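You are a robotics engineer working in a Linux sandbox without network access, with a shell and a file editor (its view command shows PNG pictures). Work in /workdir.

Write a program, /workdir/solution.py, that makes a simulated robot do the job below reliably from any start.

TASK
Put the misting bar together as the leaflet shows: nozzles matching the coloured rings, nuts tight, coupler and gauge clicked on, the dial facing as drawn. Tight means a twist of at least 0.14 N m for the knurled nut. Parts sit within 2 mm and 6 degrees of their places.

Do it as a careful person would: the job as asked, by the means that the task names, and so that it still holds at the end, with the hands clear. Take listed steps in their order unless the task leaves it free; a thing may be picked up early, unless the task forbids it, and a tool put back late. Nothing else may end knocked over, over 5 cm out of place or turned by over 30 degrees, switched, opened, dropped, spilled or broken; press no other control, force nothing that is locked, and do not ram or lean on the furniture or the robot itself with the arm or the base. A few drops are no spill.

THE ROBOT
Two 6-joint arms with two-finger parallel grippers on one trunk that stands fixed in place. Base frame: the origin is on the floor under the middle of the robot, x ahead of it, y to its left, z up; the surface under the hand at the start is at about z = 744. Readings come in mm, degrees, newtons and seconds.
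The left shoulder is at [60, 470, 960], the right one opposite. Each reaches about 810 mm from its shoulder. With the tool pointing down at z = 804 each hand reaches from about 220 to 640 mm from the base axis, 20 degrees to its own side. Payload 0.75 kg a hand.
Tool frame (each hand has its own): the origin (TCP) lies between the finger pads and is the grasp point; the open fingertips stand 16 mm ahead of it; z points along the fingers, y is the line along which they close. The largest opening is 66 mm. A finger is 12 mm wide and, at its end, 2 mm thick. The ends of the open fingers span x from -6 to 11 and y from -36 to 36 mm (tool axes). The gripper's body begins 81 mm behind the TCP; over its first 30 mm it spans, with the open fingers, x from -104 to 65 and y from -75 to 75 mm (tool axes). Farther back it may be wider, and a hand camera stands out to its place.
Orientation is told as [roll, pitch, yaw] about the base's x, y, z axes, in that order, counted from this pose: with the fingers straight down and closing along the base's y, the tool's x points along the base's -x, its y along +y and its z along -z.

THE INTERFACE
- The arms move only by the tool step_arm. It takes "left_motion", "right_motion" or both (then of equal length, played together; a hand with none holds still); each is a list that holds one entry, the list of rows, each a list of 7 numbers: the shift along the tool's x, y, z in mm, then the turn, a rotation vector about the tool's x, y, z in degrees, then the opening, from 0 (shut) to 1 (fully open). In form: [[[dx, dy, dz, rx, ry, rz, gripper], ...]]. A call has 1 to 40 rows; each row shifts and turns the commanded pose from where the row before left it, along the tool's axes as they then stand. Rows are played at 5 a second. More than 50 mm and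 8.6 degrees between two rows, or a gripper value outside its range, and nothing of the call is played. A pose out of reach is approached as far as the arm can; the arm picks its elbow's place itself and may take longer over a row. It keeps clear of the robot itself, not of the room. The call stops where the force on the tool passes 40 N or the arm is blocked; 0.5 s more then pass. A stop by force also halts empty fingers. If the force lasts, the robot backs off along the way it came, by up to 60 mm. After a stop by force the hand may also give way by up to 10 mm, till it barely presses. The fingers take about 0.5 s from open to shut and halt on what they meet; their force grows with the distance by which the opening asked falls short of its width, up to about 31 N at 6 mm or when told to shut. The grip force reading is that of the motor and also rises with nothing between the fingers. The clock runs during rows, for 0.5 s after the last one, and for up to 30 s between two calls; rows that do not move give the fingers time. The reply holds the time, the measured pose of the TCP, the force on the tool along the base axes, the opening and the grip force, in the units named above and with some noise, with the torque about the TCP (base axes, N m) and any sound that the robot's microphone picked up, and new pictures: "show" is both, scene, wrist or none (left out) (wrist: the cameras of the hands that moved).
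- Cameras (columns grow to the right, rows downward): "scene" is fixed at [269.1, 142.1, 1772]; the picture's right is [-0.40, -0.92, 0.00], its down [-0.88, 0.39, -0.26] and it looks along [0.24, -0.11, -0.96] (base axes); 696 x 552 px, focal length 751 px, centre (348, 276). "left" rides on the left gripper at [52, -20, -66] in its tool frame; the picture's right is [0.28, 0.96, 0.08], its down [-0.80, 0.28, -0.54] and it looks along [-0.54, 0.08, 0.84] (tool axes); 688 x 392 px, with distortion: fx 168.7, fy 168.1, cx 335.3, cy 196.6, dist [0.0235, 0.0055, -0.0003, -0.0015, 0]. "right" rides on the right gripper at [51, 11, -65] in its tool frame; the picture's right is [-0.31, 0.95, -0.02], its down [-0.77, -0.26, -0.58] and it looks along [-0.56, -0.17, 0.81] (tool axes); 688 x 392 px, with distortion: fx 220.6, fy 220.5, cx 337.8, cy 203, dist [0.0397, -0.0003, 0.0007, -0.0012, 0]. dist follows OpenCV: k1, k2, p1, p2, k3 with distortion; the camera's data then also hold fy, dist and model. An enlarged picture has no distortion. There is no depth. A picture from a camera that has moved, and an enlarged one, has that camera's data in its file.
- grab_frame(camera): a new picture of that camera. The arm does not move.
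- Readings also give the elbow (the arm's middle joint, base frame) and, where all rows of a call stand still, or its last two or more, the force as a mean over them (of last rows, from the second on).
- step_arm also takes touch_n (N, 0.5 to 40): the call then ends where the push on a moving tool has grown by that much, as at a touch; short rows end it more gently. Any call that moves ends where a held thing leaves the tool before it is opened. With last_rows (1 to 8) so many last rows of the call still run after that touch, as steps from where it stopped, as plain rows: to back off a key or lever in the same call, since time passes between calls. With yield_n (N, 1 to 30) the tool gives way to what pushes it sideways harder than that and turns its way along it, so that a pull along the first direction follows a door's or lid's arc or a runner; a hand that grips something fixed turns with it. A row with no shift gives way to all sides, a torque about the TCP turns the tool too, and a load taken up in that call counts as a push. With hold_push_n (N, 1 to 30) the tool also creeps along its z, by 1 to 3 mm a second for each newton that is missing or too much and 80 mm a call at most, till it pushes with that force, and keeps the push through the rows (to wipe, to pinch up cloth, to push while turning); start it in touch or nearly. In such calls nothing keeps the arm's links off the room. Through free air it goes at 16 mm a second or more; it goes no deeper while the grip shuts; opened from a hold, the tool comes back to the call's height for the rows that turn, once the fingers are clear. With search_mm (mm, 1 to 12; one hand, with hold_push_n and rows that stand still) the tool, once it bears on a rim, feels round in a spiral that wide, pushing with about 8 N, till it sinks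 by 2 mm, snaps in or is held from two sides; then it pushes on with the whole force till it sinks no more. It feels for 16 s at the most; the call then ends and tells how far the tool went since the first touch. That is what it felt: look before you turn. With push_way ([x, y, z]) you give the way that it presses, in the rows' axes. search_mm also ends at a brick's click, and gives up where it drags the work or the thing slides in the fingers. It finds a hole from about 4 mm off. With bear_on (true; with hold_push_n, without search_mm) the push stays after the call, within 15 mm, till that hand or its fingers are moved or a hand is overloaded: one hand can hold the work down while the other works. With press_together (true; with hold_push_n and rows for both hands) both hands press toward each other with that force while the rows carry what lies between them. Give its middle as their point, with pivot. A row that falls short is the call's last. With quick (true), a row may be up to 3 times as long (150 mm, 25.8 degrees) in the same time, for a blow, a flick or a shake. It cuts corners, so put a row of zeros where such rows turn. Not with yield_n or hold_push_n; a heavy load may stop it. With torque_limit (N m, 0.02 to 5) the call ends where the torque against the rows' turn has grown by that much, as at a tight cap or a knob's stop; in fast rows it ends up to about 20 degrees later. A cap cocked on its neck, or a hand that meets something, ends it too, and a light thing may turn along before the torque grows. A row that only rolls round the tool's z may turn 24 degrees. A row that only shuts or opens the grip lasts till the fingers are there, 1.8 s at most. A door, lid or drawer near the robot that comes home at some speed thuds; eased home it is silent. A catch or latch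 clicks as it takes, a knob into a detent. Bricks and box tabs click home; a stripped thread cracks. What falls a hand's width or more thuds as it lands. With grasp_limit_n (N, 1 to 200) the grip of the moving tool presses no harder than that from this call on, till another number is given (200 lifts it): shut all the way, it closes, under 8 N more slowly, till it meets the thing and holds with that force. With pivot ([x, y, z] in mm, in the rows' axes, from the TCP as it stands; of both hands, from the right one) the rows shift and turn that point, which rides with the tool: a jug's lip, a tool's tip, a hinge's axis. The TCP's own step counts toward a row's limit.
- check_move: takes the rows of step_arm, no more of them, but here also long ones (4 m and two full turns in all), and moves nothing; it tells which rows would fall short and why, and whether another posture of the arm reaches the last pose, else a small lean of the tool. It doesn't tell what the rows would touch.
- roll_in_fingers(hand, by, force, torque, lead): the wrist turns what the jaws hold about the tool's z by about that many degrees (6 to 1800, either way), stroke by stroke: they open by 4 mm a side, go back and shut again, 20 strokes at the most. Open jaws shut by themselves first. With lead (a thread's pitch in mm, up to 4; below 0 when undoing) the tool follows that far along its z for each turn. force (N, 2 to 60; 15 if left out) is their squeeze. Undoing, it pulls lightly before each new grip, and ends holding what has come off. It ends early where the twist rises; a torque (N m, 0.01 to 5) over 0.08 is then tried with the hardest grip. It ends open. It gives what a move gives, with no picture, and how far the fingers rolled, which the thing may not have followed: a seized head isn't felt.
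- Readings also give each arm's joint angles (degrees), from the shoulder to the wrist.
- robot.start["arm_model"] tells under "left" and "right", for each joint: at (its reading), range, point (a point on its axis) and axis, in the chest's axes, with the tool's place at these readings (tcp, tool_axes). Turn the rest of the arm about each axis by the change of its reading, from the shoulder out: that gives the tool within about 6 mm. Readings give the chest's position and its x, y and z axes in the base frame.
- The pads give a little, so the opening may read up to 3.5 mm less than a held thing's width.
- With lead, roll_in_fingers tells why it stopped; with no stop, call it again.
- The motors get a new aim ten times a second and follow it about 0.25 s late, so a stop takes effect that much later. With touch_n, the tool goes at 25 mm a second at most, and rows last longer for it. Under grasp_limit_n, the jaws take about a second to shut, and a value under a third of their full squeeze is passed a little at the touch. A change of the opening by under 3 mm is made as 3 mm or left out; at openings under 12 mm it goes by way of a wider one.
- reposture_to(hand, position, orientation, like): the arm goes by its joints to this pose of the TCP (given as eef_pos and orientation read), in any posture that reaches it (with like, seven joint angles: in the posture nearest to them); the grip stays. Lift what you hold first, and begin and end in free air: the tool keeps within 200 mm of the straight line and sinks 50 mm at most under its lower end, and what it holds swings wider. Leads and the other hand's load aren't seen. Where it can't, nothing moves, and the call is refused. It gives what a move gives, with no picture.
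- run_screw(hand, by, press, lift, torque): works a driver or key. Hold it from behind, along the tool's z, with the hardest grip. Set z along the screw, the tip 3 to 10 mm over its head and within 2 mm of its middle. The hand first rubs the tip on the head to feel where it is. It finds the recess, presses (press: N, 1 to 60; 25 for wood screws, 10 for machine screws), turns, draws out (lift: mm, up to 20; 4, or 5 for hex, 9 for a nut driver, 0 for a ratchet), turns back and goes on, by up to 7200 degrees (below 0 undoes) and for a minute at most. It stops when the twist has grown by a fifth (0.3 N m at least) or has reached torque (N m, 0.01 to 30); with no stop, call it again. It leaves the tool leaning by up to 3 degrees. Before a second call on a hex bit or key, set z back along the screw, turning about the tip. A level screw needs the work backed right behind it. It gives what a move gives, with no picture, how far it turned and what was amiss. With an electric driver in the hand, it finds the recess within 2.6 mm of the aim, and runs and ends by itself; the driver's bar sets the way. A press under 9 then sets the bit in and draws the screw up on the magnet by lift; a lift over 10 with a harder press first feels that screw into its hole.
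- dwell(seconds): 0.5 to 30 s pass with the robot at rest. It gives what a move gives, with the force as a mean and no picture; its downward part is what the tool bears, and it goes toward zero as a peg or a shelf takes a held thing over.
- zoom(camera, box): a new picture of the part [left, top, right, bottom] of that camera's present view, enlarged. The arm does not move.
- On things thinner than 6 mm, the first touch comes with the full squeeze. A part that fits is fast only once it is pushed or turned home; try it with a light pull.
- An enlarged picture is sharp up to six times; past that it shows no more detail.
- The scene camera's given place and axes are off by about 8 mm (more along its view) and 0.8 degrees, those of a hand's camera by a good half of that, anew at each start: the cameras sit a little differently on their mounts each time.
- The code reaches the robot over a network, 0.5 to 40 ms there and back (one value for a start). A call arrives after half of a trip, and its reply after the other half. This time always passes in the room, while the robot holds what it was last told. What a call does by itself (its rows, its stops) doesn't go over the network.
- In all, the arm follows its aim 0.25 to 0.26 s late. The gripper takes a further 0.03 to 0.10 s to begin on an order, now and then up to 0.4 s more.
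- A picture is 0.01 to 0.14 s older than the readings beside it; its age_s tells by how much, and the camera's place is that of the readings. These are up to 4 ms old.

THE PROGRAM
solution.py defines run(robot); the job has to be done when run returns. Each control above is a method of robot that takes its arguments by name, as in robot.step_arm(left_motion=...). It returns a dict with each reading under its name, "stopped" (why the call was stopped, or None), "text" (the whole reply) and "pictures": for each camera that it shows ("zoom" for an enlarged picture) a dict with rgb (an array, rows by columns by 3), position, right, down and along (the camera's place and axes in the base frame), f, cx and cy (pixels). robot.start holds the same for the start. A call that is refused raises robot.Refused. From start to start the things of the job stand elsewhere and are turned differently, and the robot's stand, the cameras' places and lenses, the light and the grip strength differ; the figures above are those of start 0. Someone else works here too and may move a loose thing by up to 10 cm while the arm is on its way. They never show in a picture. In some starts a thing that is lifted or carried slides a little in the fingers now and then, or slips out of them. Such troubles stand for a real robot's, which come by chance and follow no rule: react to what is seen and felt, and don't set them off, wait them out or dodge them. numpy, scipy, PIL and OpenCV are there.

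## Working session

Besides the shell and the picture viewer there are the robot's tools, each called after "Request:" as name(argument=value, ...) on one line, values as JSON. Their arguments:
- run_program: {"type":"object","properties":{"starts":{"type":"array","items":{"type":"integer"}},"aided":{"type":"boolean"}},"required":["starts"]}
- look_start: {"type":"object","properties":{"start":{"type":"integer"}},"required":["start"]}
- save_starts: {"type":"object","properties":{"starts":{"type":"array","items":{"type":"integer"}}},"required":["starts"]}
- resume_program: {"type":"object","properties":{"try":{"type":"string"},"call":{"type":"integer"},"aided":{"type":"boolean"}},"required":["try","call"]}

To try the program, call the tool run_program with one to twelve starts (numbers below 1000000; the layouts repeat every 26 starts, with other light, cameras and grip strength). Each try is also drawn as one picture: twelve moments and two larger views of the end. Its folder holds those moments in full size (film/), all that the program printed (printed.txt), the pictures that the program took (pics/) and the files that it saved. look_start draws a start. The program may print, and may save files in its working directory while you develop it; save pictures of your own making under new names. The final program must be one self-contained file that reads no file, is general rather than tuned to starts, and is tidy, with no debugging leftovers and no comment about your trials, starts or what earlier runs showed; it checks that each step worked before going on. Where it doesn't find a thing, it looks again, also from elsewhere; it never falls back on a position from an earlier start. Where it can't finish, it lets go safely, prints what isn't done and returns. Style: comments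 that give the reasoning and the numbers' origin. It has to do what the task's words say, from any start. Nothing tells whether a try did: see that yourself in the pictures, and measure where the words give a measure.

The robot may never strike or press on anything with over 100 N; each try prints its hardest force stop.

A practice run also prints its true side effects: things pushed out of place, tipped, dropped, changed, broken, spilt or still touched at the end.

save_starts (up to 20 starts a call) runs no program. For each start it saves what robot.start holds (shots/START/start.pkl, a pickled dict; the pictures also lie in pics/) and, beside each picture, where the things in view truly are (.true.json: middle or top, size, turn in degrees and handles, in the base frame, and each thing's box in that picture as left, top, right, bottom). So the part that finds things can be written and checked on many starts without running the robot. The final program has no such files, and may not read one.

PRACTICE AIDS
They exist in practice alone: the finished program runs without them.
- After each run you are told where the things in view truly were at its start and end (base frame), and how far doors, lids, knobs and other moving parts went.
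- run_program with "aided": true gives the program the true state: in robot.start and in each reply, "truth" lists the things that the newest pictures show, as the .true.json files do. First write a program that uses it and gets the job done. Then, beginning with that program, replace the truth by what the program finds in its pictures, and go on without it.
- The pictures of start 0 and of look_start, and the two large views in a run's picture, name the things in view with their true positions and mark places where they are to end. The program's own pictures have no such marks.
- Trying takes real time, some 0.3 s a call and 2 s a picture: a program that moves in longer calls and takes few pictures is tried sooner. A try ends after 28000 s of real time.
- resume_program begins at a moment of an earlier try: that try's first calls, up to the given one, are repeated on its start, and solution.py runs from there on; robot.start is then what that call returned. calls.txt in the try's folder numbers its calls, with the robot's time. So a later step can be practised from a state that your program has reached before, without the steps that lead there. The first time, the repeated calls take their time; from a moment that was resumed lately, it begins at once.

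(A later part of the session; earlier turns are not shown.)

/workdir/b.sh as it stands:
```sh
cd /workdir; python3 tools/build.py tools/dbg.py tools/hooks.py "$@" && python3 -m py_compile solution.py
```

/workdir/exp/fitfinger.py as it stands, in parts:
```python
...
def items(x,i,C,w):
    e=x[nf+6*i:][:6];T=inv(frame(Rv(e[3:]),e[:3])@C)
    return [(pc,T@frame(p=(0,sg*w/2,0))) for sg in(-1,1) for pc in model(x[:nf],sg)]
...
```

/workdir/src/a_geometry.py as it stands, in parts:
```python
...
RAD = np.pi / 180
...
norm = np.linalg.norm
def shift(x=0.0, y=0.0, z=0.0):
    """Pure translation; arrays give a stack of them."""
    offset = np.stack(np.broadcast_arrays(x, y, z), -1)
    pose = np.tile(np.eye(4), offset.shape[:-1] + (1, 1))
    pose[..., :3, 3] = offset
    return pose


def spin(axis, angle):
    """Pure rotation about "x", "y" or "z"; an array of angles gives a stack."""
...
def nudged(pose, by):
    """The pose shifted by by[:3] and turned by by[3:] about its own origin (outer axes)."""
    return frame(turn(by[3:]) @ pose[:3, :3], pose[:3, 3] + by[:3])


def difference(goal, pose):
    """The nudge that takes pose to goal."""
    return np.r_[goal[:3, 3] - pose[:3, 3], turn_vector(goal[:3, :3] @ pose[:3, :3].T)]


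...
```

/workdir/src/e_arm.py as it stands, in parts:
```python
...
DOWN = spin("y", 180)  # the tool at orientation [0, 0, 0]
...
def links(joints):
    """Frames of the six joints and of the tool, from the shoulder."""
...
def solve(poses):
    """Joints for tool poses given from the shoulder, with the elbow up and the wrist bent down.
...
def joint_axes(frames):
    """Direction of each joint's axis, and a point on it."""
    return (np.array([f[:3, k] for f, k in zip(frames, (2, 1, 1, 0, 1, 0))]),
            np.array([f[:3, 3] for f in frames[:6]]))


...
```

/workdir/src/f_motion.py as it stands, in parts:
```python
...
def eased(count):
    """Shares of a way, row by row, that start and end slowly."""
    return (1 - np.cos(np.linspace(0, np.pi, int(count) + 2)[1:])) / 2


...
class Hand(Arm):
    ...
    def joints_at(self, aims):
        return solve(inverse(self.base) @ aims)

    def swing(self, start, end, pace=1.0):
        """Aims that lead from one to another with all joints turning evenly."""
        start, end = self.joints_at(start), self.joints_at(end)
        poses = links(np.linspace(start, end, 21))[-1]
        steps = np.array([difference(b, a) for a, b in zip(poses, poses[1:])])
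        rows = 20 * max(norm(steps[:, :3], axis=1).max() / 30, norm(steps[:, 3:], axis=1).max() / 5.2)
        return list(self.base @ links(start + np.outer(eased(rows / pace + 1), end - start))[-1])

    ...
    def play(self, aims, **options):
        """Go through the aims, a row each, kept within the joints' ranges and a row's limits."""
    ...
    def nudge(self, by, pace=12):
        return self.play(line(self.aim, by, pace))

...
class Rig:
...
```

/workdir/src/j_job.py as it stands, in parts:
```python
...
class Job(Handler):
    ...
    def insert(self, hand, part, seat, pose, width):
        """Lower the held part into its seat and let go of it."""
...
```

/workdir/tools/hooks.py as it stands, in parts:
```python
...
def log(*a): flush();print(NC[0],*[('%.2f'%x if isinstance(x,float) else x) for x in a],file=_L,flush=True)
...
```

```bash
cd /workdir && cat tools/build.py tools/dbg.py tools/hooks.py tools/sub.py tools/mont.py exp/x3.py exp/off.py; ls exp runs
```

```text
"""python3 tools/build.py [--final] [--skip=xyz] [extra.py ...] : src/*.py (+extras) -> solution.py ; lines ending in '# DBG' are dropped by --final"""
import glob,sys
def text(extra=(),skip='',final=False):
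    fs=[f for f in sorted(glob.glob('/workdir/src/*.py')) if f.split('/')[-1][0] not in skip]+list(extra)
    t='\n\n\n'.join(open(f).read().strip('\n') for f in fs)+'\n'
    return ''.join(l for l in t.splitlines(True) if not(final and l.rstrip().endswith('# DBG')))
def load(g,skip=''):
    for f in sorted(glob.glob('/workdir/src/*.py')):
        if f.split('/')[-1][0] not in skip: exec(compile(open(f).read(),f,'exec'),g)
if __name__=='__main__':
    a=sys.argv[1:];skip=''.join(x[7:] for x in a if x.startswith('--skip='))
    open('/workdir/solution.py','w').write(text([x for x in a if x[:2]!='--'],skip,'--final' in a))
def draw_fit(pic,fits,sc=1):
    im=cv2.resize((255*(pic.rgb[...,::-1].clip(0,255)/255)**.8).astype(np.uint8),None,fx=sc,fy=sc,interpolation=cv2.INTER_CUBIC)
    for f in fits:
        if not hasattr(f,'dbg'): continue
        o,ok,_=f.dbg
        for u,g in zip(o.pixels,ok): cv2.circle(im,tuple(np.round(((u+.5)*sc-.5)*16).astype(int)),8,(0,255,0) if g else (255,0,255),-1,cv2.LINE_AA,4)
        cv2.putText(im,'%.2f'%f.support,tuple((o.pixels.max(0)*sc).clip(12,pic.size*sc-[30,3]).astype(int)),0,.4,(0,255,255),1)
    return im
import pickle,time,sys,types,traceback
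np.set_printoptions(precision=1,suppress=True,linewidth=220)
_L=open('log.txt','w');NC=[0];_F=[];LAST=[None]
def flush():
    if _F:
        fs=_F[:];_F.clear();p=fs[0][0]
        print(NC[0],'  see',p.camera.name,' '.join('%s%s%.2f/%d'%('+'*bool(t),f.thing.kind[:3],f.support,f.length) for _,f,t in fs if f.length>5),file=_L)
        cv2.imwrite(f'd{NC[0]:04d}.jpg',draw_fit(p,[f for _,f,t in fs]))
def log(*a): flush();print(NC[0],*[('%.2f'%x if isinstance(x,float) else x) for x in a],file=_L,flush=True)
def note_fit(p,f,tag=''): _F.append((p,f,tag))
def note_call(rig,c,r):
    flush();NC[0]+=1;LAST[0]=r
    ex=' | '.join(l for l in r['text'].split('\n') if l.strip() and not l.startswith(('left','right','chest','time_s')))
    if c not in('zoom','grab_frame') and (r['stopped'] or ex): log('TEXT',c,ex[:400])
def _mod():
    m=sys.modules.setdefault(Rig.__module__,types.ModuleType(Rig.__module__));m.__dict__.update({k:v for k,v in globals().items() if isinstance(v,type)})
def save(j,name):
    r=j.robot;j.robot=None;_mod();pickle.dump((j,NC[0]),open(name+'.pkl','wb'));j.robot=r;log('SAVED',name)
def restore(robot,path):
    _mod();j,NC[0]=pickle.load(open(path,'rb'));j.robot=robot;return j
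def sub(f,a,b,n=1):
    import glob
    if len(f)==1: f=glob.glob(f'/workdir/src/{f}_*.py')[0]
    s=open(f).read();assert a in s,(f,a);open(f,'w').write(s.replace(a,b,n))
def between(f,a,z,b):
    import glob
    if len(f)==1: f=glob.glob(f'/workdir/src/{f}_*.py')[0]
    s=open(f).read();i=s.index(a);j=s.index(z,i+1) if z else len(s);open(f,'w').write(s[:i]+b+s[j:])
import sys,cv2,numpy as np
def mont(files,out,cols=3,scale=1.0,label=True):
    ims=[]
    for f in files:
        im=cv2.imread(f) if isinstance(f,str) else f
        if scale!=1: im=cv2.resize(im,None,fx=scale,fy=scale,interpolation=cv2.INTER_AREA if scale<1 else cv2.INTER_CUBIC)
        if label and isinstance(f,str):
            t=f.replace('pics/','')[-34:]
            cv2.putText(im,t,(4,14),0,0.45,(0,0,0),3);cv2.putText(im,t,(4,14),0,0.45,(0,255,255),1)
        ims.append(im)
    h=max(i.shape[0] for i in ims);w=max(i.shape[1] for i in ims)
    rows=(len(ims)+cols-1)//cols
    M=np.zeros((rows*h,cols*w,3),np.uint8)
    for k,i in enumerate(ims):
        M[k//cols*h:k//cols*h+i.shape[0],k%cols*w:k%cols*w+i.shape[1]]=i
    cv2.imwrite(out,M)
if __name__=='__main__':
    mont(sys.argv[4:],sys.argv[1],int(sys.argv[2]),float(sys.argv[3]))
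def run(robot):
    j=Job(robot);j.prepare();save(j,'prep')
    for s in('strainer','nozzle','nut'): j.fill(s);save(j,s)
    for h in j.hands: j.park(h)
import sys,pickle,json,glob,time
sys.path.insert(0,'/workdir/tools');import build
build.load(globals());exec(open('/workdir/tools/dbg.py').read())
np.set_printoptions(precision=1,suppress=True,linewidth=200)
def log(*a): print(*a)
def truth(s):
    t=json.load(open(f'/workdir/shots/{s}/pics/000_scene.true.json'));return t if isinstance(t,list) else t['things']
def rec(s): return pickle.load(open(glob.glob(f'/workdir/runs/02[01]_start{s}/rec.pkl')[0],'rb'))
class Fake:
    def __init__(s,r): s.start=r[0]
def kindof(n): return {'misting bar':'bar','knurled nut':'nut','hose coupler':'coupler'}.get(n,n)
STARTS=[*range(12),13,15,23,24]
exp:
all_det.sh
campose.pkl
campose.py
chk.py
dims.py
eng.py
fitdims.py
fitdims2.py
fitfinger.py
grid.py
kinfit.py
lay0.pkl
lay1.pkl
lay10.pkl
lay11.pkl
lay13.pkl
lay15.pkl
lay2.pkl
lay23.pkl
lay24.pkl
lay3.pkl
lay4.pkl
lay5.pkl
lay6.pkl
lay7.pkl
lay8.pkl
lay9.pkl
lib0.py
off.py
ramps.py
ramps2.py
t_det.py
t_dump.py
t_far.py
t_fit.py
t_leaf.py
t_plan.py
t_prior.py
t_rack.py
x1.py
x2.py
x3.py
x_base.py
x_joint.py

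runs:
003_start1
004_start1
005_start0
005_start3
006_start2
006_start4
007_start16
007_start5
007_start7
008_start3
009_start1
009_start3
010_start1
011_start1
012_start27
013_start27
015_start1
016_start1
017_start1
018_start1
019_start1
020_start0
020_start1
020_start10
020_start11
020_start2
020_start3
020_start4
020_start5
020_start6
020_start7
020_start8
020_start9
021_start13
021_start15
021_start23
021_start24
022_start1
```

```bash
cd /workdir && cut -c1-200 runs/022_start1/log.txt | head -150; ls runs/022_start1 | head -30; ls runs/022_start1/film
```

```text
3   see scene +bar0.96/1398 bar0.96/1398 +lea0.86/582 lea0.86/586 +rac0.96/671 rac0.96/671 +red1.00/62 red1.00/62 +gau0.92/237 gau0.92/237 +str1.00/59 str1.00/59 +str1.00/65 str1.00/65 +str1.00/55 str
5   see left bar0.94/758 lea1.00/432 rac0.91/489 gau1.00/45 red0.95/68 gre0.97/67 yel0.95/98 str0.99/77 str0.94/78 str0.81/66 str1.00/24 nut0.59/44 nut0.82/118
7   see left bar0.94/1069 lea1.00/292 rac0.94/611 gau0.84/109 cou0.88/111 red1.00/80 yel1.00/61 gre1.00/67 gre0.86/66 yel0.94/68 str0.68/42 str0.97/66 str0.89/86 nut1.00/119 nut0.92/114
9   see left bar0.95/260 lea1.00/258 rac0.74/734 gre1.00/101 str0.99/61 str0.98/62 nut0.79/46 nut1.00/115
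11   see left fin0.99/101
13   see left fin1.00/76
16   see right bar0.83/1070 lea1.00/417 rac1.00/380 cou1.00/154 gre1.00/60 gre1.00/81 yel0.96/62 str0.92/60 str1.00/54 nut0.82/123 nut1.00/116 nut0.82/115 nut1.00/117 nut0.08/34
18   see right bar0.90/916 lea0.98/268 rac1.00/380 gau0.97/280 yel0.95/68 gre1.00/67 yel0.89/61 str0.97/78 str0.99/75 str0.98/63 str0.93/76 nut0.86/113 nut1.00/143 nut1.00/114 nut1.00/137 nut1.00/94
20   see right bar0.57/468 lea1.00/204 gau0.92/210 cou0.92/165 gre1.00/29 gre1.00/60 yel1.00/83 str0.99/84 nut1.00/51 nut1.00/117
22   see right fin0.98/112
24   see right fin1.00/72
24 SAVED prep
24 LEG strainer [313.5 240.2] left cost 0.8 to -120 lean [20. 20.]
27   see left bar0.52/62 rac0.92/277 yel0.91/83 str1.00/57 nut0.95/28
28   see left str0.78/58
28   land left [ -3.6   4.1 -40.5   0.9   0.7  -0.2] [-2.8  3.5 -6.5] [0.7 0.5 1.9]
29   land left [  0.8   0.6 -14.    1.    0.5   0.1] [-2.2  4.1 -6.3] [ 0.8 -0.6  2.7]
30   land left [ 0.4  0.7 -5.4  1.   0.5  0.2] [-1.9  4.7 -6.7] [ 0.5 -1.3  2.2]
31   land left [ 0.2 -0.4 -1.8  1.   0.5  0.1] [-1.9  4.3 -6.6] [ 1.6 -0.3  3. ]
32   land left [ 0.5 -0.1  0.4  0.9  0.4 -0. ] [-1.4  4.2 -6.3] [-0.1 -0.3  2.4]
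33 took strainer 16.50 17.80
36   see left bar0.92/417 lea0.98/85 rac1.00/686 red1.00/69 yel0.95/37
37   see left str0.71/51 str0.72/50 bar0.93/305
37   land left [  1.7   1.1 -27.2  -1.5  -0.2   0. ] [ 1.3  0.8 -3.9] [-8.2  4.7  0. ]
38   land left [ -2.4   2.2 -10.8  -0.1   0.2  -0.4] [-1.3  2.9 -5.3] [ 2.4 -0.4  2.1]
39   land left [ 1.5 -0.9  4.4 -0.2 -0.5 -0.4] [0.1 1.9 3.1] [ 7.  -4.5  2.3]
40   land left [ 1.5 -1.   4.5 -0.2 -0.5 -0.4] [1.6 0.9 3.2] [-7.   2.9 -0.5]
41   land left [-1.1  0.2 -0.9  0.2  0.  -0.3] [ 0.6  1.1 -2.3] [-10.2   5.1  -1.1]
42   land left [-1.4  0.4 -0.8  0.2  0.  -0.3] [-2.2 -0.5 -3.2] [ 2.5 -0.9  1.1]
43   land left [ 1.6  0.7  4.6 -0.  -0.4 -0.4] [-0.6  0.2  1.4] [ 6.7 -2.6  2.9]
45   sink [-0.5 -0.3 21.  -0.   0.2  0.4] [ 1.7  1.9 -4.2] [-7.   3.5  1.6]
46   sink [ 0.7 -0.  17.5 -0.1 -0.   0.4] [ 0.8  1.8 -5.7] [-4.2  2.4  1.6]
47   sink [ 1.3 -0.2 13.2 -0.2 -0.2  0.4] [-0.2  1.9 -6.3] [0.8 0.4 3.1]
48   sink [ 0.7  0.1  7.4 -0.2 -0.3  0.5] [-1.4  0.4 -5.5] [ 1.6 -0.5  1.6]
49   sink [ 0.5 -0.3  2.8 -0.2 -0.3  0.6] [-1.9  0.4 -5.9] [ 2.5 -0.3  2.1]
50   sink [ 0.2 -0.2  0.6 -0.3 -0.4  0.6] [-1.9  0.5 -8. ] [3.6 0.  9. ]
51   sink [ 0.3 -0.2  0.5 -0.4 -0.2  0.8] [-2.2  0.6 -9.9] [ 6.3 -0.5 13.5]
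52   sink [ 0.3 -0.3  0.5 -0.5 -0.2  0.8] [ -2.4   0.7 -12. ] [ 5.3  0.4 14.5]
53   sink [ 0.3 -0.3  0.4 -0.5 -0.2  0.8] [ -2.6   0.8 -13.9] [-7.3  7.6 14.4]
53 inserted strainer -120 0.40
56   see left str0.91/56
56 seated True [-1.1  0.1  0.   2.3  3.   0. ]
56 LEG strainer [405.1 -69.8] right cost 0.8 to 120 lean [20. 20.]
59   see right bar0.96/582 lea1.00/127 rac0.90/139 yel1.00/47 gre1.00/64 yel0.90/68 str0.89/88 str1.00/58 nut0.77/134 nut1.00/70 nut0.75/48
60   see right str0.79/58
60   land right [ -3.7  -2.1 -41.2  -0.3   0.6   0.1] [-3.5 -2.3 -6.5] [2.  2.8 2.6]
61   land right [  0.    0.7 -14.5  -0.2   0.7   0.5] [-3.6 -1.8 -6.5] [1.6 2.6 2.4]
62   land right [ 0.3  0.8 -5.4 -0.1  0.6  0.5] [-3.3 -1.  -6.7] [ 0.4 -0.1  2. ]
63   land right [0.9 1.6 0.3 0.3 0.4 0.5] [-2.4  0.6 -4.5] [-2.4 -4.7  1.4]
64   land right [1.  1.3 2.8 0.3 0.3 0.6] [-1.4  1.9 -2. ] [ -7.5 -10.3   2.9]
65   land right [-0.9 -1.4  2.5  0.1  0.4  0.5] [-2.3  0.6 -2.3] [ -7.3 -10.7   1.4]
66   land right [-0.8 -1.2  3.   0.3  0.4  0.6] [-3.1 -0.7 -1.8] [2.1 2.5 0.7]
68 took strainer 16.50 17.80
72   see right bar0.93/380 lea1.00/61 gau1.00/68 gre0.93/78 yel0.95/46 str0.95/65 nut0.98/111 nut0.92/68 nut1.00/145
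73   see right str0.73/59 str0.82/57 bar0.80/262
73   land right [  2.8   0.8 -11.4   7.8  -2.1   0. ] [ 2.5  0.4 19.7] [10.8  8.6 -0.6]
74   land right [-0.9  2.1 14.1 -0.  -0.1  1.3] [ 3.7  2.2 19. ] [ 8.7  5.3 -1.7]
75   land right [-0.9  2.1 14.2 -0.1  0.2  0.5] [ 1.6  5.8 19. ] [-2.8 -1.9 -3.7]
76   land right [-0.7  2.  13.9 -0.1  0.1  0.7] [ 0.9  7.9 18.8] [-3.8 -4.7 -3.3]
77   land right [-0.2  0.6 13.1  0.   0.2  0.6] [ 0.6  8.5 18. ] [-4.4 -5.8 -3.4]
78   sink [ 4.7  4.3 13.5  1.1 -2.1 -0.6] [-3.8  3.6 -5.7] [-0.7 -2.7  3.2]
78 inserted strainer 120 13.47
80   see right bar0.97/435 lea1.00/86 rac1.00/7 gau1.00/79 gre0.93/78 str0.97/66 nut1.00/64 nut0.94/31 nut1.00/141
81   see right str0.46/56 str0.88/57 bar0.99/185
81   land right [ 1.8 -1.5 -2.8  3.  -0.2  0. ] [ 4.6  4.4 23.7] [-1.1 -1.5 -4.6]
82   land right [-6.9 -3.8  0.2 -1.   2.1 -0.1] [-0.3 -1.   0.7] [3.6 2.5 1.4]
83   land right [-0.4 -0.4  4.2 -0.2  0.   0. ] [-2.   0.4  4.7] [ 0.4  0.8 -0.5]
84   sink [ 0.6  0.6 21.   0.4 -0.3 -0. ] [-2.4 -0.2 -4.2] [3.3 1.4 1.5]
85   sink [ 0.8  0.7 20.2  0.5 -0.5 -0. ] [-2.9 -0.7 -8.5] [ 0.  -1.5  3.7]
86   sink [ 0.3  0.3 14.5  0.4 -0.5 -0.2] [-2.8 -0.7 -7.7] [1.5 0.3 2.6]
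87   sink [ 0.7  0.2  9.5  0.4 -0.5 -0.2] [-3.3 -0.7 -7.8] [1.3 0.3 2.7]
88   sink [ 0.8  0.4  7.9  0.5 -0.5 -0.2] [ -3.8  -1.  -11.2] [-0.9 -2.5  7.7]
89   sink [ 1.1  1.   7.4  1.  -0.5 -0.4] [ -4.4  -1.9 -15.6] [-2.2 -5.1 16.1]
90   sink [ 1.2  1.1  7.3  1.2 -0.5 -0.4] [ -5.   -2.7 -20.4] [-5.5 -7.4 21.2]
90 inserted strainer 120 7.28
92   see right bar0.02/380
92 gone bar [515.2  35.9 745.2]
92   see right lea1.00/68 gau1.00/64 gre0.98/77 str0.93/68 nut1.00/64 nut0.85/49 nut1.00/141
93   see right str0.93/56 bar0.21/73
93   land right [  51.6  274.2 -732.9    0.9   -2.     0. ] [ 3.8  3.4 23.3] [ 1.2  1.4 -5.1]
96   land right [  29.5   46.1 -778.7  -23.9   22.6    1. ] [-0.3  3.1 19.2] [-0.9  0.  -1.2]
99   land right [  35.    41.2 -776.6  -25.1   21.9    0.4] [-0.9  2.5 22.8] [ 6.7  5.9 -2.2]
102   land right [  36.2   42.3 -783.1  -25.3   21.4   -0.3] [ 1.5  0.3 15.5] [-4.5 -4.7  0.4]
105   land right [  34.2   44.2 -777.8  -24.3   21.7    0.1] [-0.1  2.1 19.3] [ 4.7  4.  -1. ]
108   land right [  36.8   43.  -773.   -24.7   20.9   -0.3] [ 2.9  1.6 25.7] [-4.8 -3.  -1.9]
111   land right [  32.7   42.5 -785.4  -25.5   22.2    0.4] [-0.6  1.5 14.7] [-0.8 -0.8  0. ]
115   sink [-31.3 -40.6 816.9  26.5 -23.3  -0.2] [-0.3  1.3 13.8] [ 5.3  5.2 -0.7]
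115 inserted strainer 120 816.87
118   see right str0.97/84
119   see right str0.15/52 str0.47/49
119   land right [ 103.9  -99.9 -962.3  -64.3   62.8    0. ] [-2.2 -3.4 20.2] [ 0.1  0.4 -2. ]
122   land right [  32.7    9.6 -782.   -21.4   22.1   -1.8] [ 0.7 -0.7  6.1] [ 1.2  0.4 -0.6]
125   land right [  16.7   16.  -780.7  -19.5   26.7    0.1] [-0.1  0.8 10.5] [ 5.9  3.  -0.6]
128   land right [  17.8   12.4 -784.4  -20.5   27.    -0. ] [-0.2  0.6  9.3] [-8.5 -5.4  1.1]
131   land right [  17.1   14.4 -785.7  -20.1   26.9   -0. ] [0.3 0.1 7.2] [-8.4 -5.1  0.9]
134   land right [  17.3   13.6 -781.1  -20.2   27.    -0.2] [ 1.1 -0.4 12. ] [ 6.8  4.3 -1.1]
137   land right [  16.4   14.8 -778.7  -20.    26.8    0.2] [ 0.5  1.  14.5] [-2.9 -2.  -0.6]
141   sink [-13.1 -11.3 821.5  22.  -29.   -0.2] [-0.4 -0.1  4.1] [2.5 2.2 0.9]
141 inserted strainer 120 821.50
144 TEXT step_arm heard: thud
146   see right 
146 seated None [0. 0. 0. 0. 0. 0.]
147   see scene +bar0.95/1400 bar0.97/1389
147 LEG strainer [617.3 196.3] left cost 0.8 to -60 lean [20. 20.]
150   see left bar0.95/522 lea1.00/42 rac0.95/298 red1.00/71 yel0.91/94 gre1.00/29 str0.93/58 str0.91/34 nut0.94/120
151   see left str0.78/58
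151   land left [ -1.8   0.1 -41.    0.5  -0.   -0.3] [-1.3  0.4 -5.7] [0.  0.2 1.6]
152   land left [  0.4   2.4 -14.1   0.5  -0.   -0.3] [-1.6  1.6 -5.4] [ 0.4 -0.2  1.8]
153   land left [ 0.8  2.5 -6.2  0.5  0.   0.1] [-0.5  4.6 -6.6] [ 1.3 -0.8  2.8]
154   land left [-0.2 -0.3 -2.7  0.5  0.   0.1] [-0.8  4.3 -7.1] [ 1.7 -0.6  2.4]
155   land left [ 0.2 -0.4  0.3  0.6  0.1  0.1] [-0.6  3.8 -6.7] [ 2.  -1.5  2.5]
156 took strainer 16.20 17.80
159   see left bar0.94/507 lea1.00/47 rac0.95/473 red1.00/68 yel0.98/86 gre0.90/49 nut1.00/93 nut1.00/46
160   see left str0.80/45 str0.70/47 bar0.85/272
160   land left [ 0.8 -1.2 -4.7 -1.9 -1.1 -0. ] [ 0.4 -1.8 18.7] [ 6.4 -3.9 -2.3]
161   land left [ 1.   0.2 11.2  0.3  0.3  0. ] [ 1.  -1.9 11.1] [ 9.7 -4.5 -1.2]
162   land left [ 1.  -0.1 11.2  0.4  0.3  0. ] [ 3.3 -0.5 11.1] [-2.8  1.2 -1.8]
163   land left [ 1.  -0.2 11.1  0.4  0.3  0. ] [ 4.3 -0.7 11. ] [-2.9  1.7 -2. ]
164   land left [0.  0.7 9.  0.5 0.5 0.1] [4.3 0.  8.9] [-5.9  3.5 -2.8]
165   sink [ 2.7 -1.7 16.6 -1.  -1.3 -0.3] [ 1.6  1.3 -4.7] [-1.6  1.6  3.5]
165 inserted strainer -60 16.56
167   see left bar0.93/517 lea1.00/58 rac0.94/477 red1.00/69 yel0.98/86 gre0.95/66 nut1.00/106 nut1.00/27
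168   see left str0.67/46 str0.64/45 bar0.87/255
168   land left [ 2.3 -1.5 -6.6 -0.2  0.1 -0. ] [ 3.9 -0.5 20.1] [-1.7  1.  -3.7]
169   land left [-4.   2.1 -6.3  0.9  2.  -0.2] [-0.2  1.4 -4.2] [ 3.2 -1.3  1.9]
170   land left [ 1.4  0.4 -0.8  0.2  0.1  0.1] [-0.2  0.2 -2.6] [-10.3   6.4  -0.7]
171   land left [ 0.9  1.1 -0.5  0.  -0.   0.2] [ 1.5  2.2 -3.1] [-10.7   5.6  -0.1]
172   land left [ 0.5  0.6 -0.5  0.  -0.   0.2] [ 2.1  2.9 -3.7] [-9.2  4.7  0.8]
173   land left [ 0.2 -0.3 -0.3  0.  -0.1  0.1] [ 2.3  2.6 -3.9] [-8.5  4.5  0.6]
174   sink [ 0.1  0.3 22.1  0.1  0.1 -0.2] [ 2.1  2.3 -4.7] [-5.1  2.3  1.4]
175   sink [ 1.1  0.  17.5  0.  -0.  -0.2] [ 0.9  2.4 -5.1] [-4.   2.3  1.2]
176   sink [ 1.1 -0.7 13.8 -0.  -0.2 -0.1] [-1.2  1.3 -6.4] [ 1.8 -0.7  2.2]
177   sink [ 0.9 -0.2  9.1 -0.1 -0.3 -0.2] [-1.6  1.3 -6.8] [ 0.5 -0.5  2.4]
178   sink [ 0.7 -0.2  4.2 -0.1 -0.3 -0.2] [-2.1  1.4 -6.8] [ 0.  -0.6  2.4]
179   sink [-0.  -0.3 -0.  -0.1 -0.3 -0.1] [-1.8  1.6 -7.6] [ 2.6 -0.5  3.8]
179 inserted strainer -60 -0.00
182   see left str0.98/52
182 seated True [-1.1 -0.3  0.1  0.4  2.6  0. ]
182 LEG strainer [511.3 336.8] left cost 0.8 to 0 lean [20. 20.]
184   see left bar0.98/490 str1.00/58 nut0.97/115
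185   see left str0.83/58
185   land left [  0.9   3.8 -40.6   0.7   0.5  -0. ] [ 0.5  4.2 -5.3] [1.8 0.  1.9]
186   land left [ -0.9   0.5 -14.3   0.8   0.5   0.1] [-0.4  4.7 -5.4] [ 0.9 -0.1  3.2]
187   land left [-0.8 -0.2 -5.2  0.8  0.5  0.1] [-1.2  4.4 -5.6] [ 1.1 -1.2  1.6]
188   land left [-0.3  1.8 -1.   0.8  0.5  0.2] [-2.9  1.5 -4.8] [1.  0.6 1.4]
189   land left [-0.2  1.6 -0.1  0.8  0.6  0.3] [-2.9  3.5 -4.8] [ 2.2 -0.9  3.1]
190   land left [2.1 1.1 2.5 0.7 0.3 0.3] [-0.7  4.6 -2.3] [ 1.8 -0.5  2. ]
191   land left [ 1.6 -0.2  3.5  0.7  0.1  0.1] [ 0.9  4.3 -1.3] [-9.3  1.6  0.8]
193 took strainer 16.50 17.80
196   see left bar0.94/797 lea0.98/92 rac0.99/86 yel0.88/81 gre0.55/67 nut1.00/49 nut1.00/129
calls.txt
d0003.jpg
d0005.jpg
d0007.jpg
d0009.jpg
d0011.jpg
d0013.jpg
d0016.jpg
d0018.jpg
d0020.jpg
d0022.jpg
d0024.jpg
d0027.jpg
d0028.jpg
d0036.jpg
d0037.jpg
d0056.jpg
d0059.jpg
d0060.jpg
d0072.jpg
d0073.jpg
d0080.jpg
d0081.jpg
d0092.jpg
d0093.jpg
d0118.jpg
d0119.jpg
d0146.jpg
d0147.jpg
d0150.jpg
00_0s.png
01_22s.png
02_45s.png
03_74s.png
04_97s.png
05_132s.png
06_175s.png
07_233s.png
08_310s.png
09_429s.png
10_513s.png
11_578s.png
```

View /workdir/start0/pics/000_scene.png

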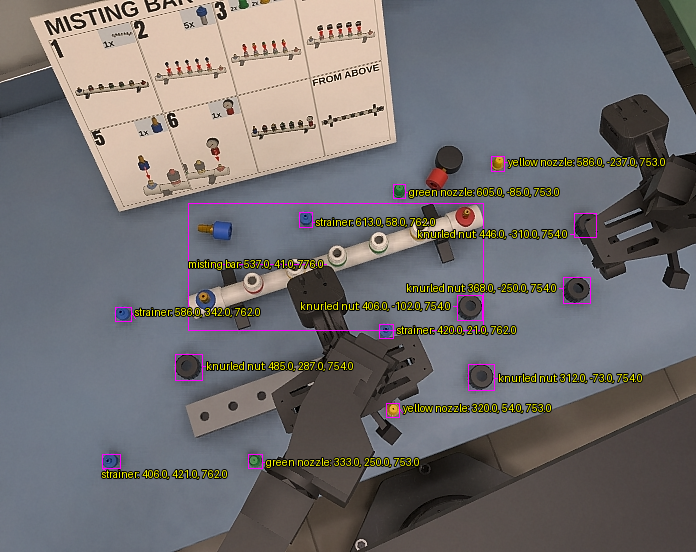

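```bash
cd /workdir && cat > exp/x4.py <<'EOF'
def run(robot):
    np.set_printoptions(precision=2,suppress=True,linewidth=220)
    j=Rig(robot);rng=np.random.default_rng(1)
    for h in j.hands: h.play(h.swing(h.aim,h.base@shift(200,0,150)@DOWN))
    res={}
    for h in j.hands:
        sg=np.sign(h.base[1,3])
        for k in range(12):
            r=rng.uniform(380,660);lean=max(0,(r-560)*.4)
            az=-sg*rng.uniform(55,75)
            G=h.base@spin('z',az)@shift(r,0,-115)@spin('y',-lean)@spin('z',rng.uniform(-40,40))@DOWN
            err=np.r_[rng.normal(size=2)*1.5,rng.normal()*.7,rng.normal(size=3)*.8]
            G2=nudged(G,err)
            loc=(spin('z',-az))[:3,:3]
            for m in 'ABC':
                q=h.joints_at(G);up=h.joints_at(shift(z=35)@G)
                d=q-up
                if m!='A':
                    d=q-h.joints_at(nudged(G,np.r_[loc.T@[6,6,35],0,0,0]))
                P=lambda q:h.base@links(q)[-1]
                h.play(h.swing(h.aim,P(q-2.2*d))+h.swing(P(q-2.2*d),P(q-d),.5))
                n=0
                if m in 'AB':
                    off=difference(P(q-d),G)[:3]
                    for t in(.35,.12,0,0):
                        e=difference(G2,h.reading)
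                        if t==0 and n==3 and norm(e[:2])<.8 and e[2]>-1.2: break
                        by=e+np.r_[off*t,0,0,0]
                        if n: by[3:]=0
                        h.nudge(by,6);n+=1
                        log(m,n,'err',loc@difference(h.reading,G2)[:3]-loc@off*t,'lead',h.joints_at(h.aim)-h.joints)
                else:
                    q2=h.joints_at(G2)
                    for t in(.35,.12,0,0):
                        e=difference(G2,h.reading)
                        if t==0 and n==3 and norm(e[:2])<.8 and e[2]>-1.2: break
                        if n==0: dq=q2-t*d*[1,1,1,0,0,0]-h.joints
                        else:
                            ax,pt=joint_axes(h.base@links(h.joints))
                            J=np.cross(ax,h.reading[:3,3]-pt).T[:,:3]*RAD
                            dq=np.r_[np.linalg.solve(J,e[:3])-t*d[:3],0,0,0]
                            dq[:3]*=dq[:3]*d[:3]>0
                        qa=h.joints_at(h.aim)
                        h.play(list(P(qa+np.outer(eased(abs(dq[1])/.7),dq))));n+=1
                        log(m,n,'err',loc@difference(h.reading,G2)[:3],'lead',h.joints_at(h.aim)-h.joints,'dq',dq[:3])
                e=difference(h.reading,G2)
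                res.setdefault(m,[]).append(np.r_[loc@e[:3],norm(e[3:]),n,r])
        h.play(h.swing(h.aim,h.base@shift(200,0,150)@DOWN))
    for m,v in res.items():
        v=np.array(v);log('RES',m,'mean',v.mean(0),'sd',v.std(0),'max',abs(v).max(0))
EOF
bash b.sh exp/x4.py
```

```text
(no output)
```

Request:
run_program(starts=[1])

```text
start 1: the program crashed; ended at 17 s after 6 calls; force stops 0; side effects: none; picture: runs/023_start1/film.png
truly, at the start (base frame, mm): misting bar middle [521.0, 30.0, 779.0], turned -91.0 degrees; strainer middle [319.0, 237.0, 765.0], turned 176.0 degrees; red nozzle middle [607.0, 95.0, 756.0], turned 19.0 degrees; strainer middle [409.0, -73.0, 765.0], turned 21.0 degrees; yellow nozzle middle [297.0, 113.0, 756.0], turned -135.0 degrees; strainer middle [621.0, 193.0, 765.0], turned -19.0 degrees; green nozzle middle [412.0, -332.0, 756.0], turned 21.0 degrees; strainer middle [589.0, -112.0, 765.0], turned 92.0 degrees; green nozzle middle [397.0, 3.0, 756.0], turned 47.0 degrees; strainer middle [516.0, 334.0, 765.0], turned 86.0 degrees; yellow nozzle middle [374.0, -148.0, 756.0], turned 151.0 degrees; knurled nut middle [574.0, 346.0, 757.0], turned 176.0 degrees; knurled nut middle [608.0, -149.0, 757.0], turned 157.0 degrees; knurled nut middle [330.0, -141.0, 757.0], turned 108.0 degrees; knurled nut middle [629.0, -193.0, 757.0], turned 33.0 degrees; knurled nut middle [337.0, 17.0, 757.0], turned -113.0 degrees
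truly, at the end (base frame, mm): misting bar middle [521.0, 30.0, 779.0], turned -91.0 degrees; strainer middle [319.0, 237.0, 765.0], turned 176.0 degrees; red nozzle middle [607.0, 95.0, 756.0], turned 19.0 degrees; strainer middle [409.0, -73.0, 765.0], turned 21.0 degrees; yellow nozzle middle [297.0, 113.0, 756.0], turned -135.0 degrees; strainer middle [621.0, 193.0, 765.0], turned -19.0 degrees; green nozzle middle [412.0, -332.0, 756.0], turned 21.0 degrees; strainer middle [589.0, -112.0, 765.0], turned 92.0 degrees; green nozzle middle [397.0, 3.0, 756.0], turned 47.0 degrees; strainer middle [516.0, 334.0, 765.0], turned 86.0 degrees; yellow nozzle middle [374.0, -148.0, 756.0], turned 151.0 degrees; knurled nut middle [574.0, 346.0, 757.0], turned 176.0 degrees; knurled nut middle [608.0, -149.0, 757.0], turned 157.0 degrees; knurled nut middle [330.0, -141.0, 757.0], turned 108.0 degrees; knurled nut middle [629.0, -193.0, 757.0], turned 33.0 degrees; knurled nut middle [337.0, 17.0, 757.0], turned -113.0 degrees
Traceback (most recent call last):
  File "solution.py", line 1468, in run
    h.nudge(by,6);n+=1
    ~~~~~~~^^^^^^
  File "solution.py", line 738, in nudge
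    return self.play(line(self.aim, by, pace))
           ~~~~~~~~~^^^^^^^^^^^^^^^^^^^^^^^^^^
  File "solution.py", line 734, in play
    raise Blocked(reply["stopped"] or "a pose was out of reach")
<run_path>.Blocked: a pose was out of reach
```

```bash
cd /workdir && cut -c1-400 runs/023_start1/log.txt | head -20; cat runs/023_start1/calls.txt | cut -c1-200
```

```text
4 A 1 err [ 0.52  1.09 -0.96] lead [-0.01  0.49  0.62 -0.76 -0.41  0.32]
5 A 2 err [-0.2   0.05  1.49] lead [-0.04  0.73  0.49 -0.71 -0.43  0.19]
1 4.0 s step_arm
2 6.9 s step_arm
3 13.8 s step_arm
4 15.6 s step_arm
5 16.5 s step_arm
6 17.2 s step_arm
```

```bash
cd /workdir && python3 - <<'EOF'
import sys;sys.path.insert(0,'tools');from sub import *
sub('tools/hooks.py',"if l.strip() and not l.startswith(('left','right','chest','time_s')))","if l.strip() and not l.startswith(('left_','right_','chest','time_s')))")
sub('exp/x4.py',"az=-sg*rng.uniform(55,75)","az=-sg*(rng.uniform(15,25)+(r-380)*.13)")
sub('exp/x4.py',"shift(r,0,-115)","shift(r,0,-105)")
EOF
bash b.sh exp/x4.py
```

```text
(no output)
```

Request:
run_program(starts=[1])

```text
start 1: the program ran to its end; ended at 446 s after 328 calls; force stops 0; side effects: none; picture: runs/024_start1/film.png
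truly, at the start (base frame, mm): misting bar middle [521.0, 30.0, 779.0], turned -91.0 degrees; strainer middle [319.0, 237.0, 765.0], turned 176.0 degrees; red nozzle middle [607.0, 95.0, 756.0], turned 19.0 degrees; strainer middle [409.0, -73.0, 765.0], turned 21.0 degrees; yellow nozzle middle [297.0, 113.0, 756.0], turned -135.0 degrees; strainer middle [621.0, 193.0, 765.0], turned -19.0 degrees; green nozzle middle [412.0, -332.0, 756.0], turned 21.0 degrees; strainer middle [589.0, -112.0, 765.0], turned 92.0 degrees; green nozzle middle [397.0, 3.0, 756.0], turned 47.0 degrees; strainer middle [516.0, 334.0, 765.0], turned 86.0 degrees; yellow nozzle middle [374.0, -148.0, 756.0], turned 151.0 degrees; knurled nut middle [574.0, 346.0, 757.0], turned 176.0 degrees; knurled nut middle [608.0, -149.0, 757.0], turned 157.0 degrees; knurled nut middle [330.0, -141.0, 757.0], turned 108.0 degrees; knurled nut middle [629.0, -193.0, 757.0], turned 33.0 degrees; knurled nut middle [337.0, 17.0, 757.0], turned -113.0 degrees
truly, at the end (base frame, mm): misting bar middle [521.0, 30.0, 779.0], turned -91.0 degrees; strainer middle [319.0, 237.0, 765.0], turned 176.0 degrees; red nozzle middle [607.0, 95.0, 756.0], turned 19.0 degrees; strainer middle [409.0, -73.0, 765.0], turned 21.0 degrees; yellow nozzle middle [297.0, 113.0, 756.0], turned -135.0 degrees; strainer middle [621.0, 193.0, 765.0], turned -19.0 degrees; green nozzle middle [412.0, -332.0, 756.0], turned 21.0 degrees; strainer middle [589.0, -112.0, 765.0], turned 92.0 degrees; green nozzle middle [397.0, 3.0, 756.0], turned 47.0 degrees; strainer middle [516.0, 334.0, 765.0], turned 86.0 degrees; yellow nozzle middle [374.0, -148.0, 756.0], turned 151.0 degrees; knurled nut middle [574.0, 346.0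, 757.0], turned 176.0 degrees; knurled nut middle [608.0, -149.0, 757.0], turned 157.0 degrees; knurled nut middle [330.0, -141.0, 757.0], turned 108.0 degrees; knurled nut middle [629.0, -193.0, 757.0], turned 33.0 degrees; knurled nut middle [337.0, 17.0, 757.0], turned -113.0 degrees
```

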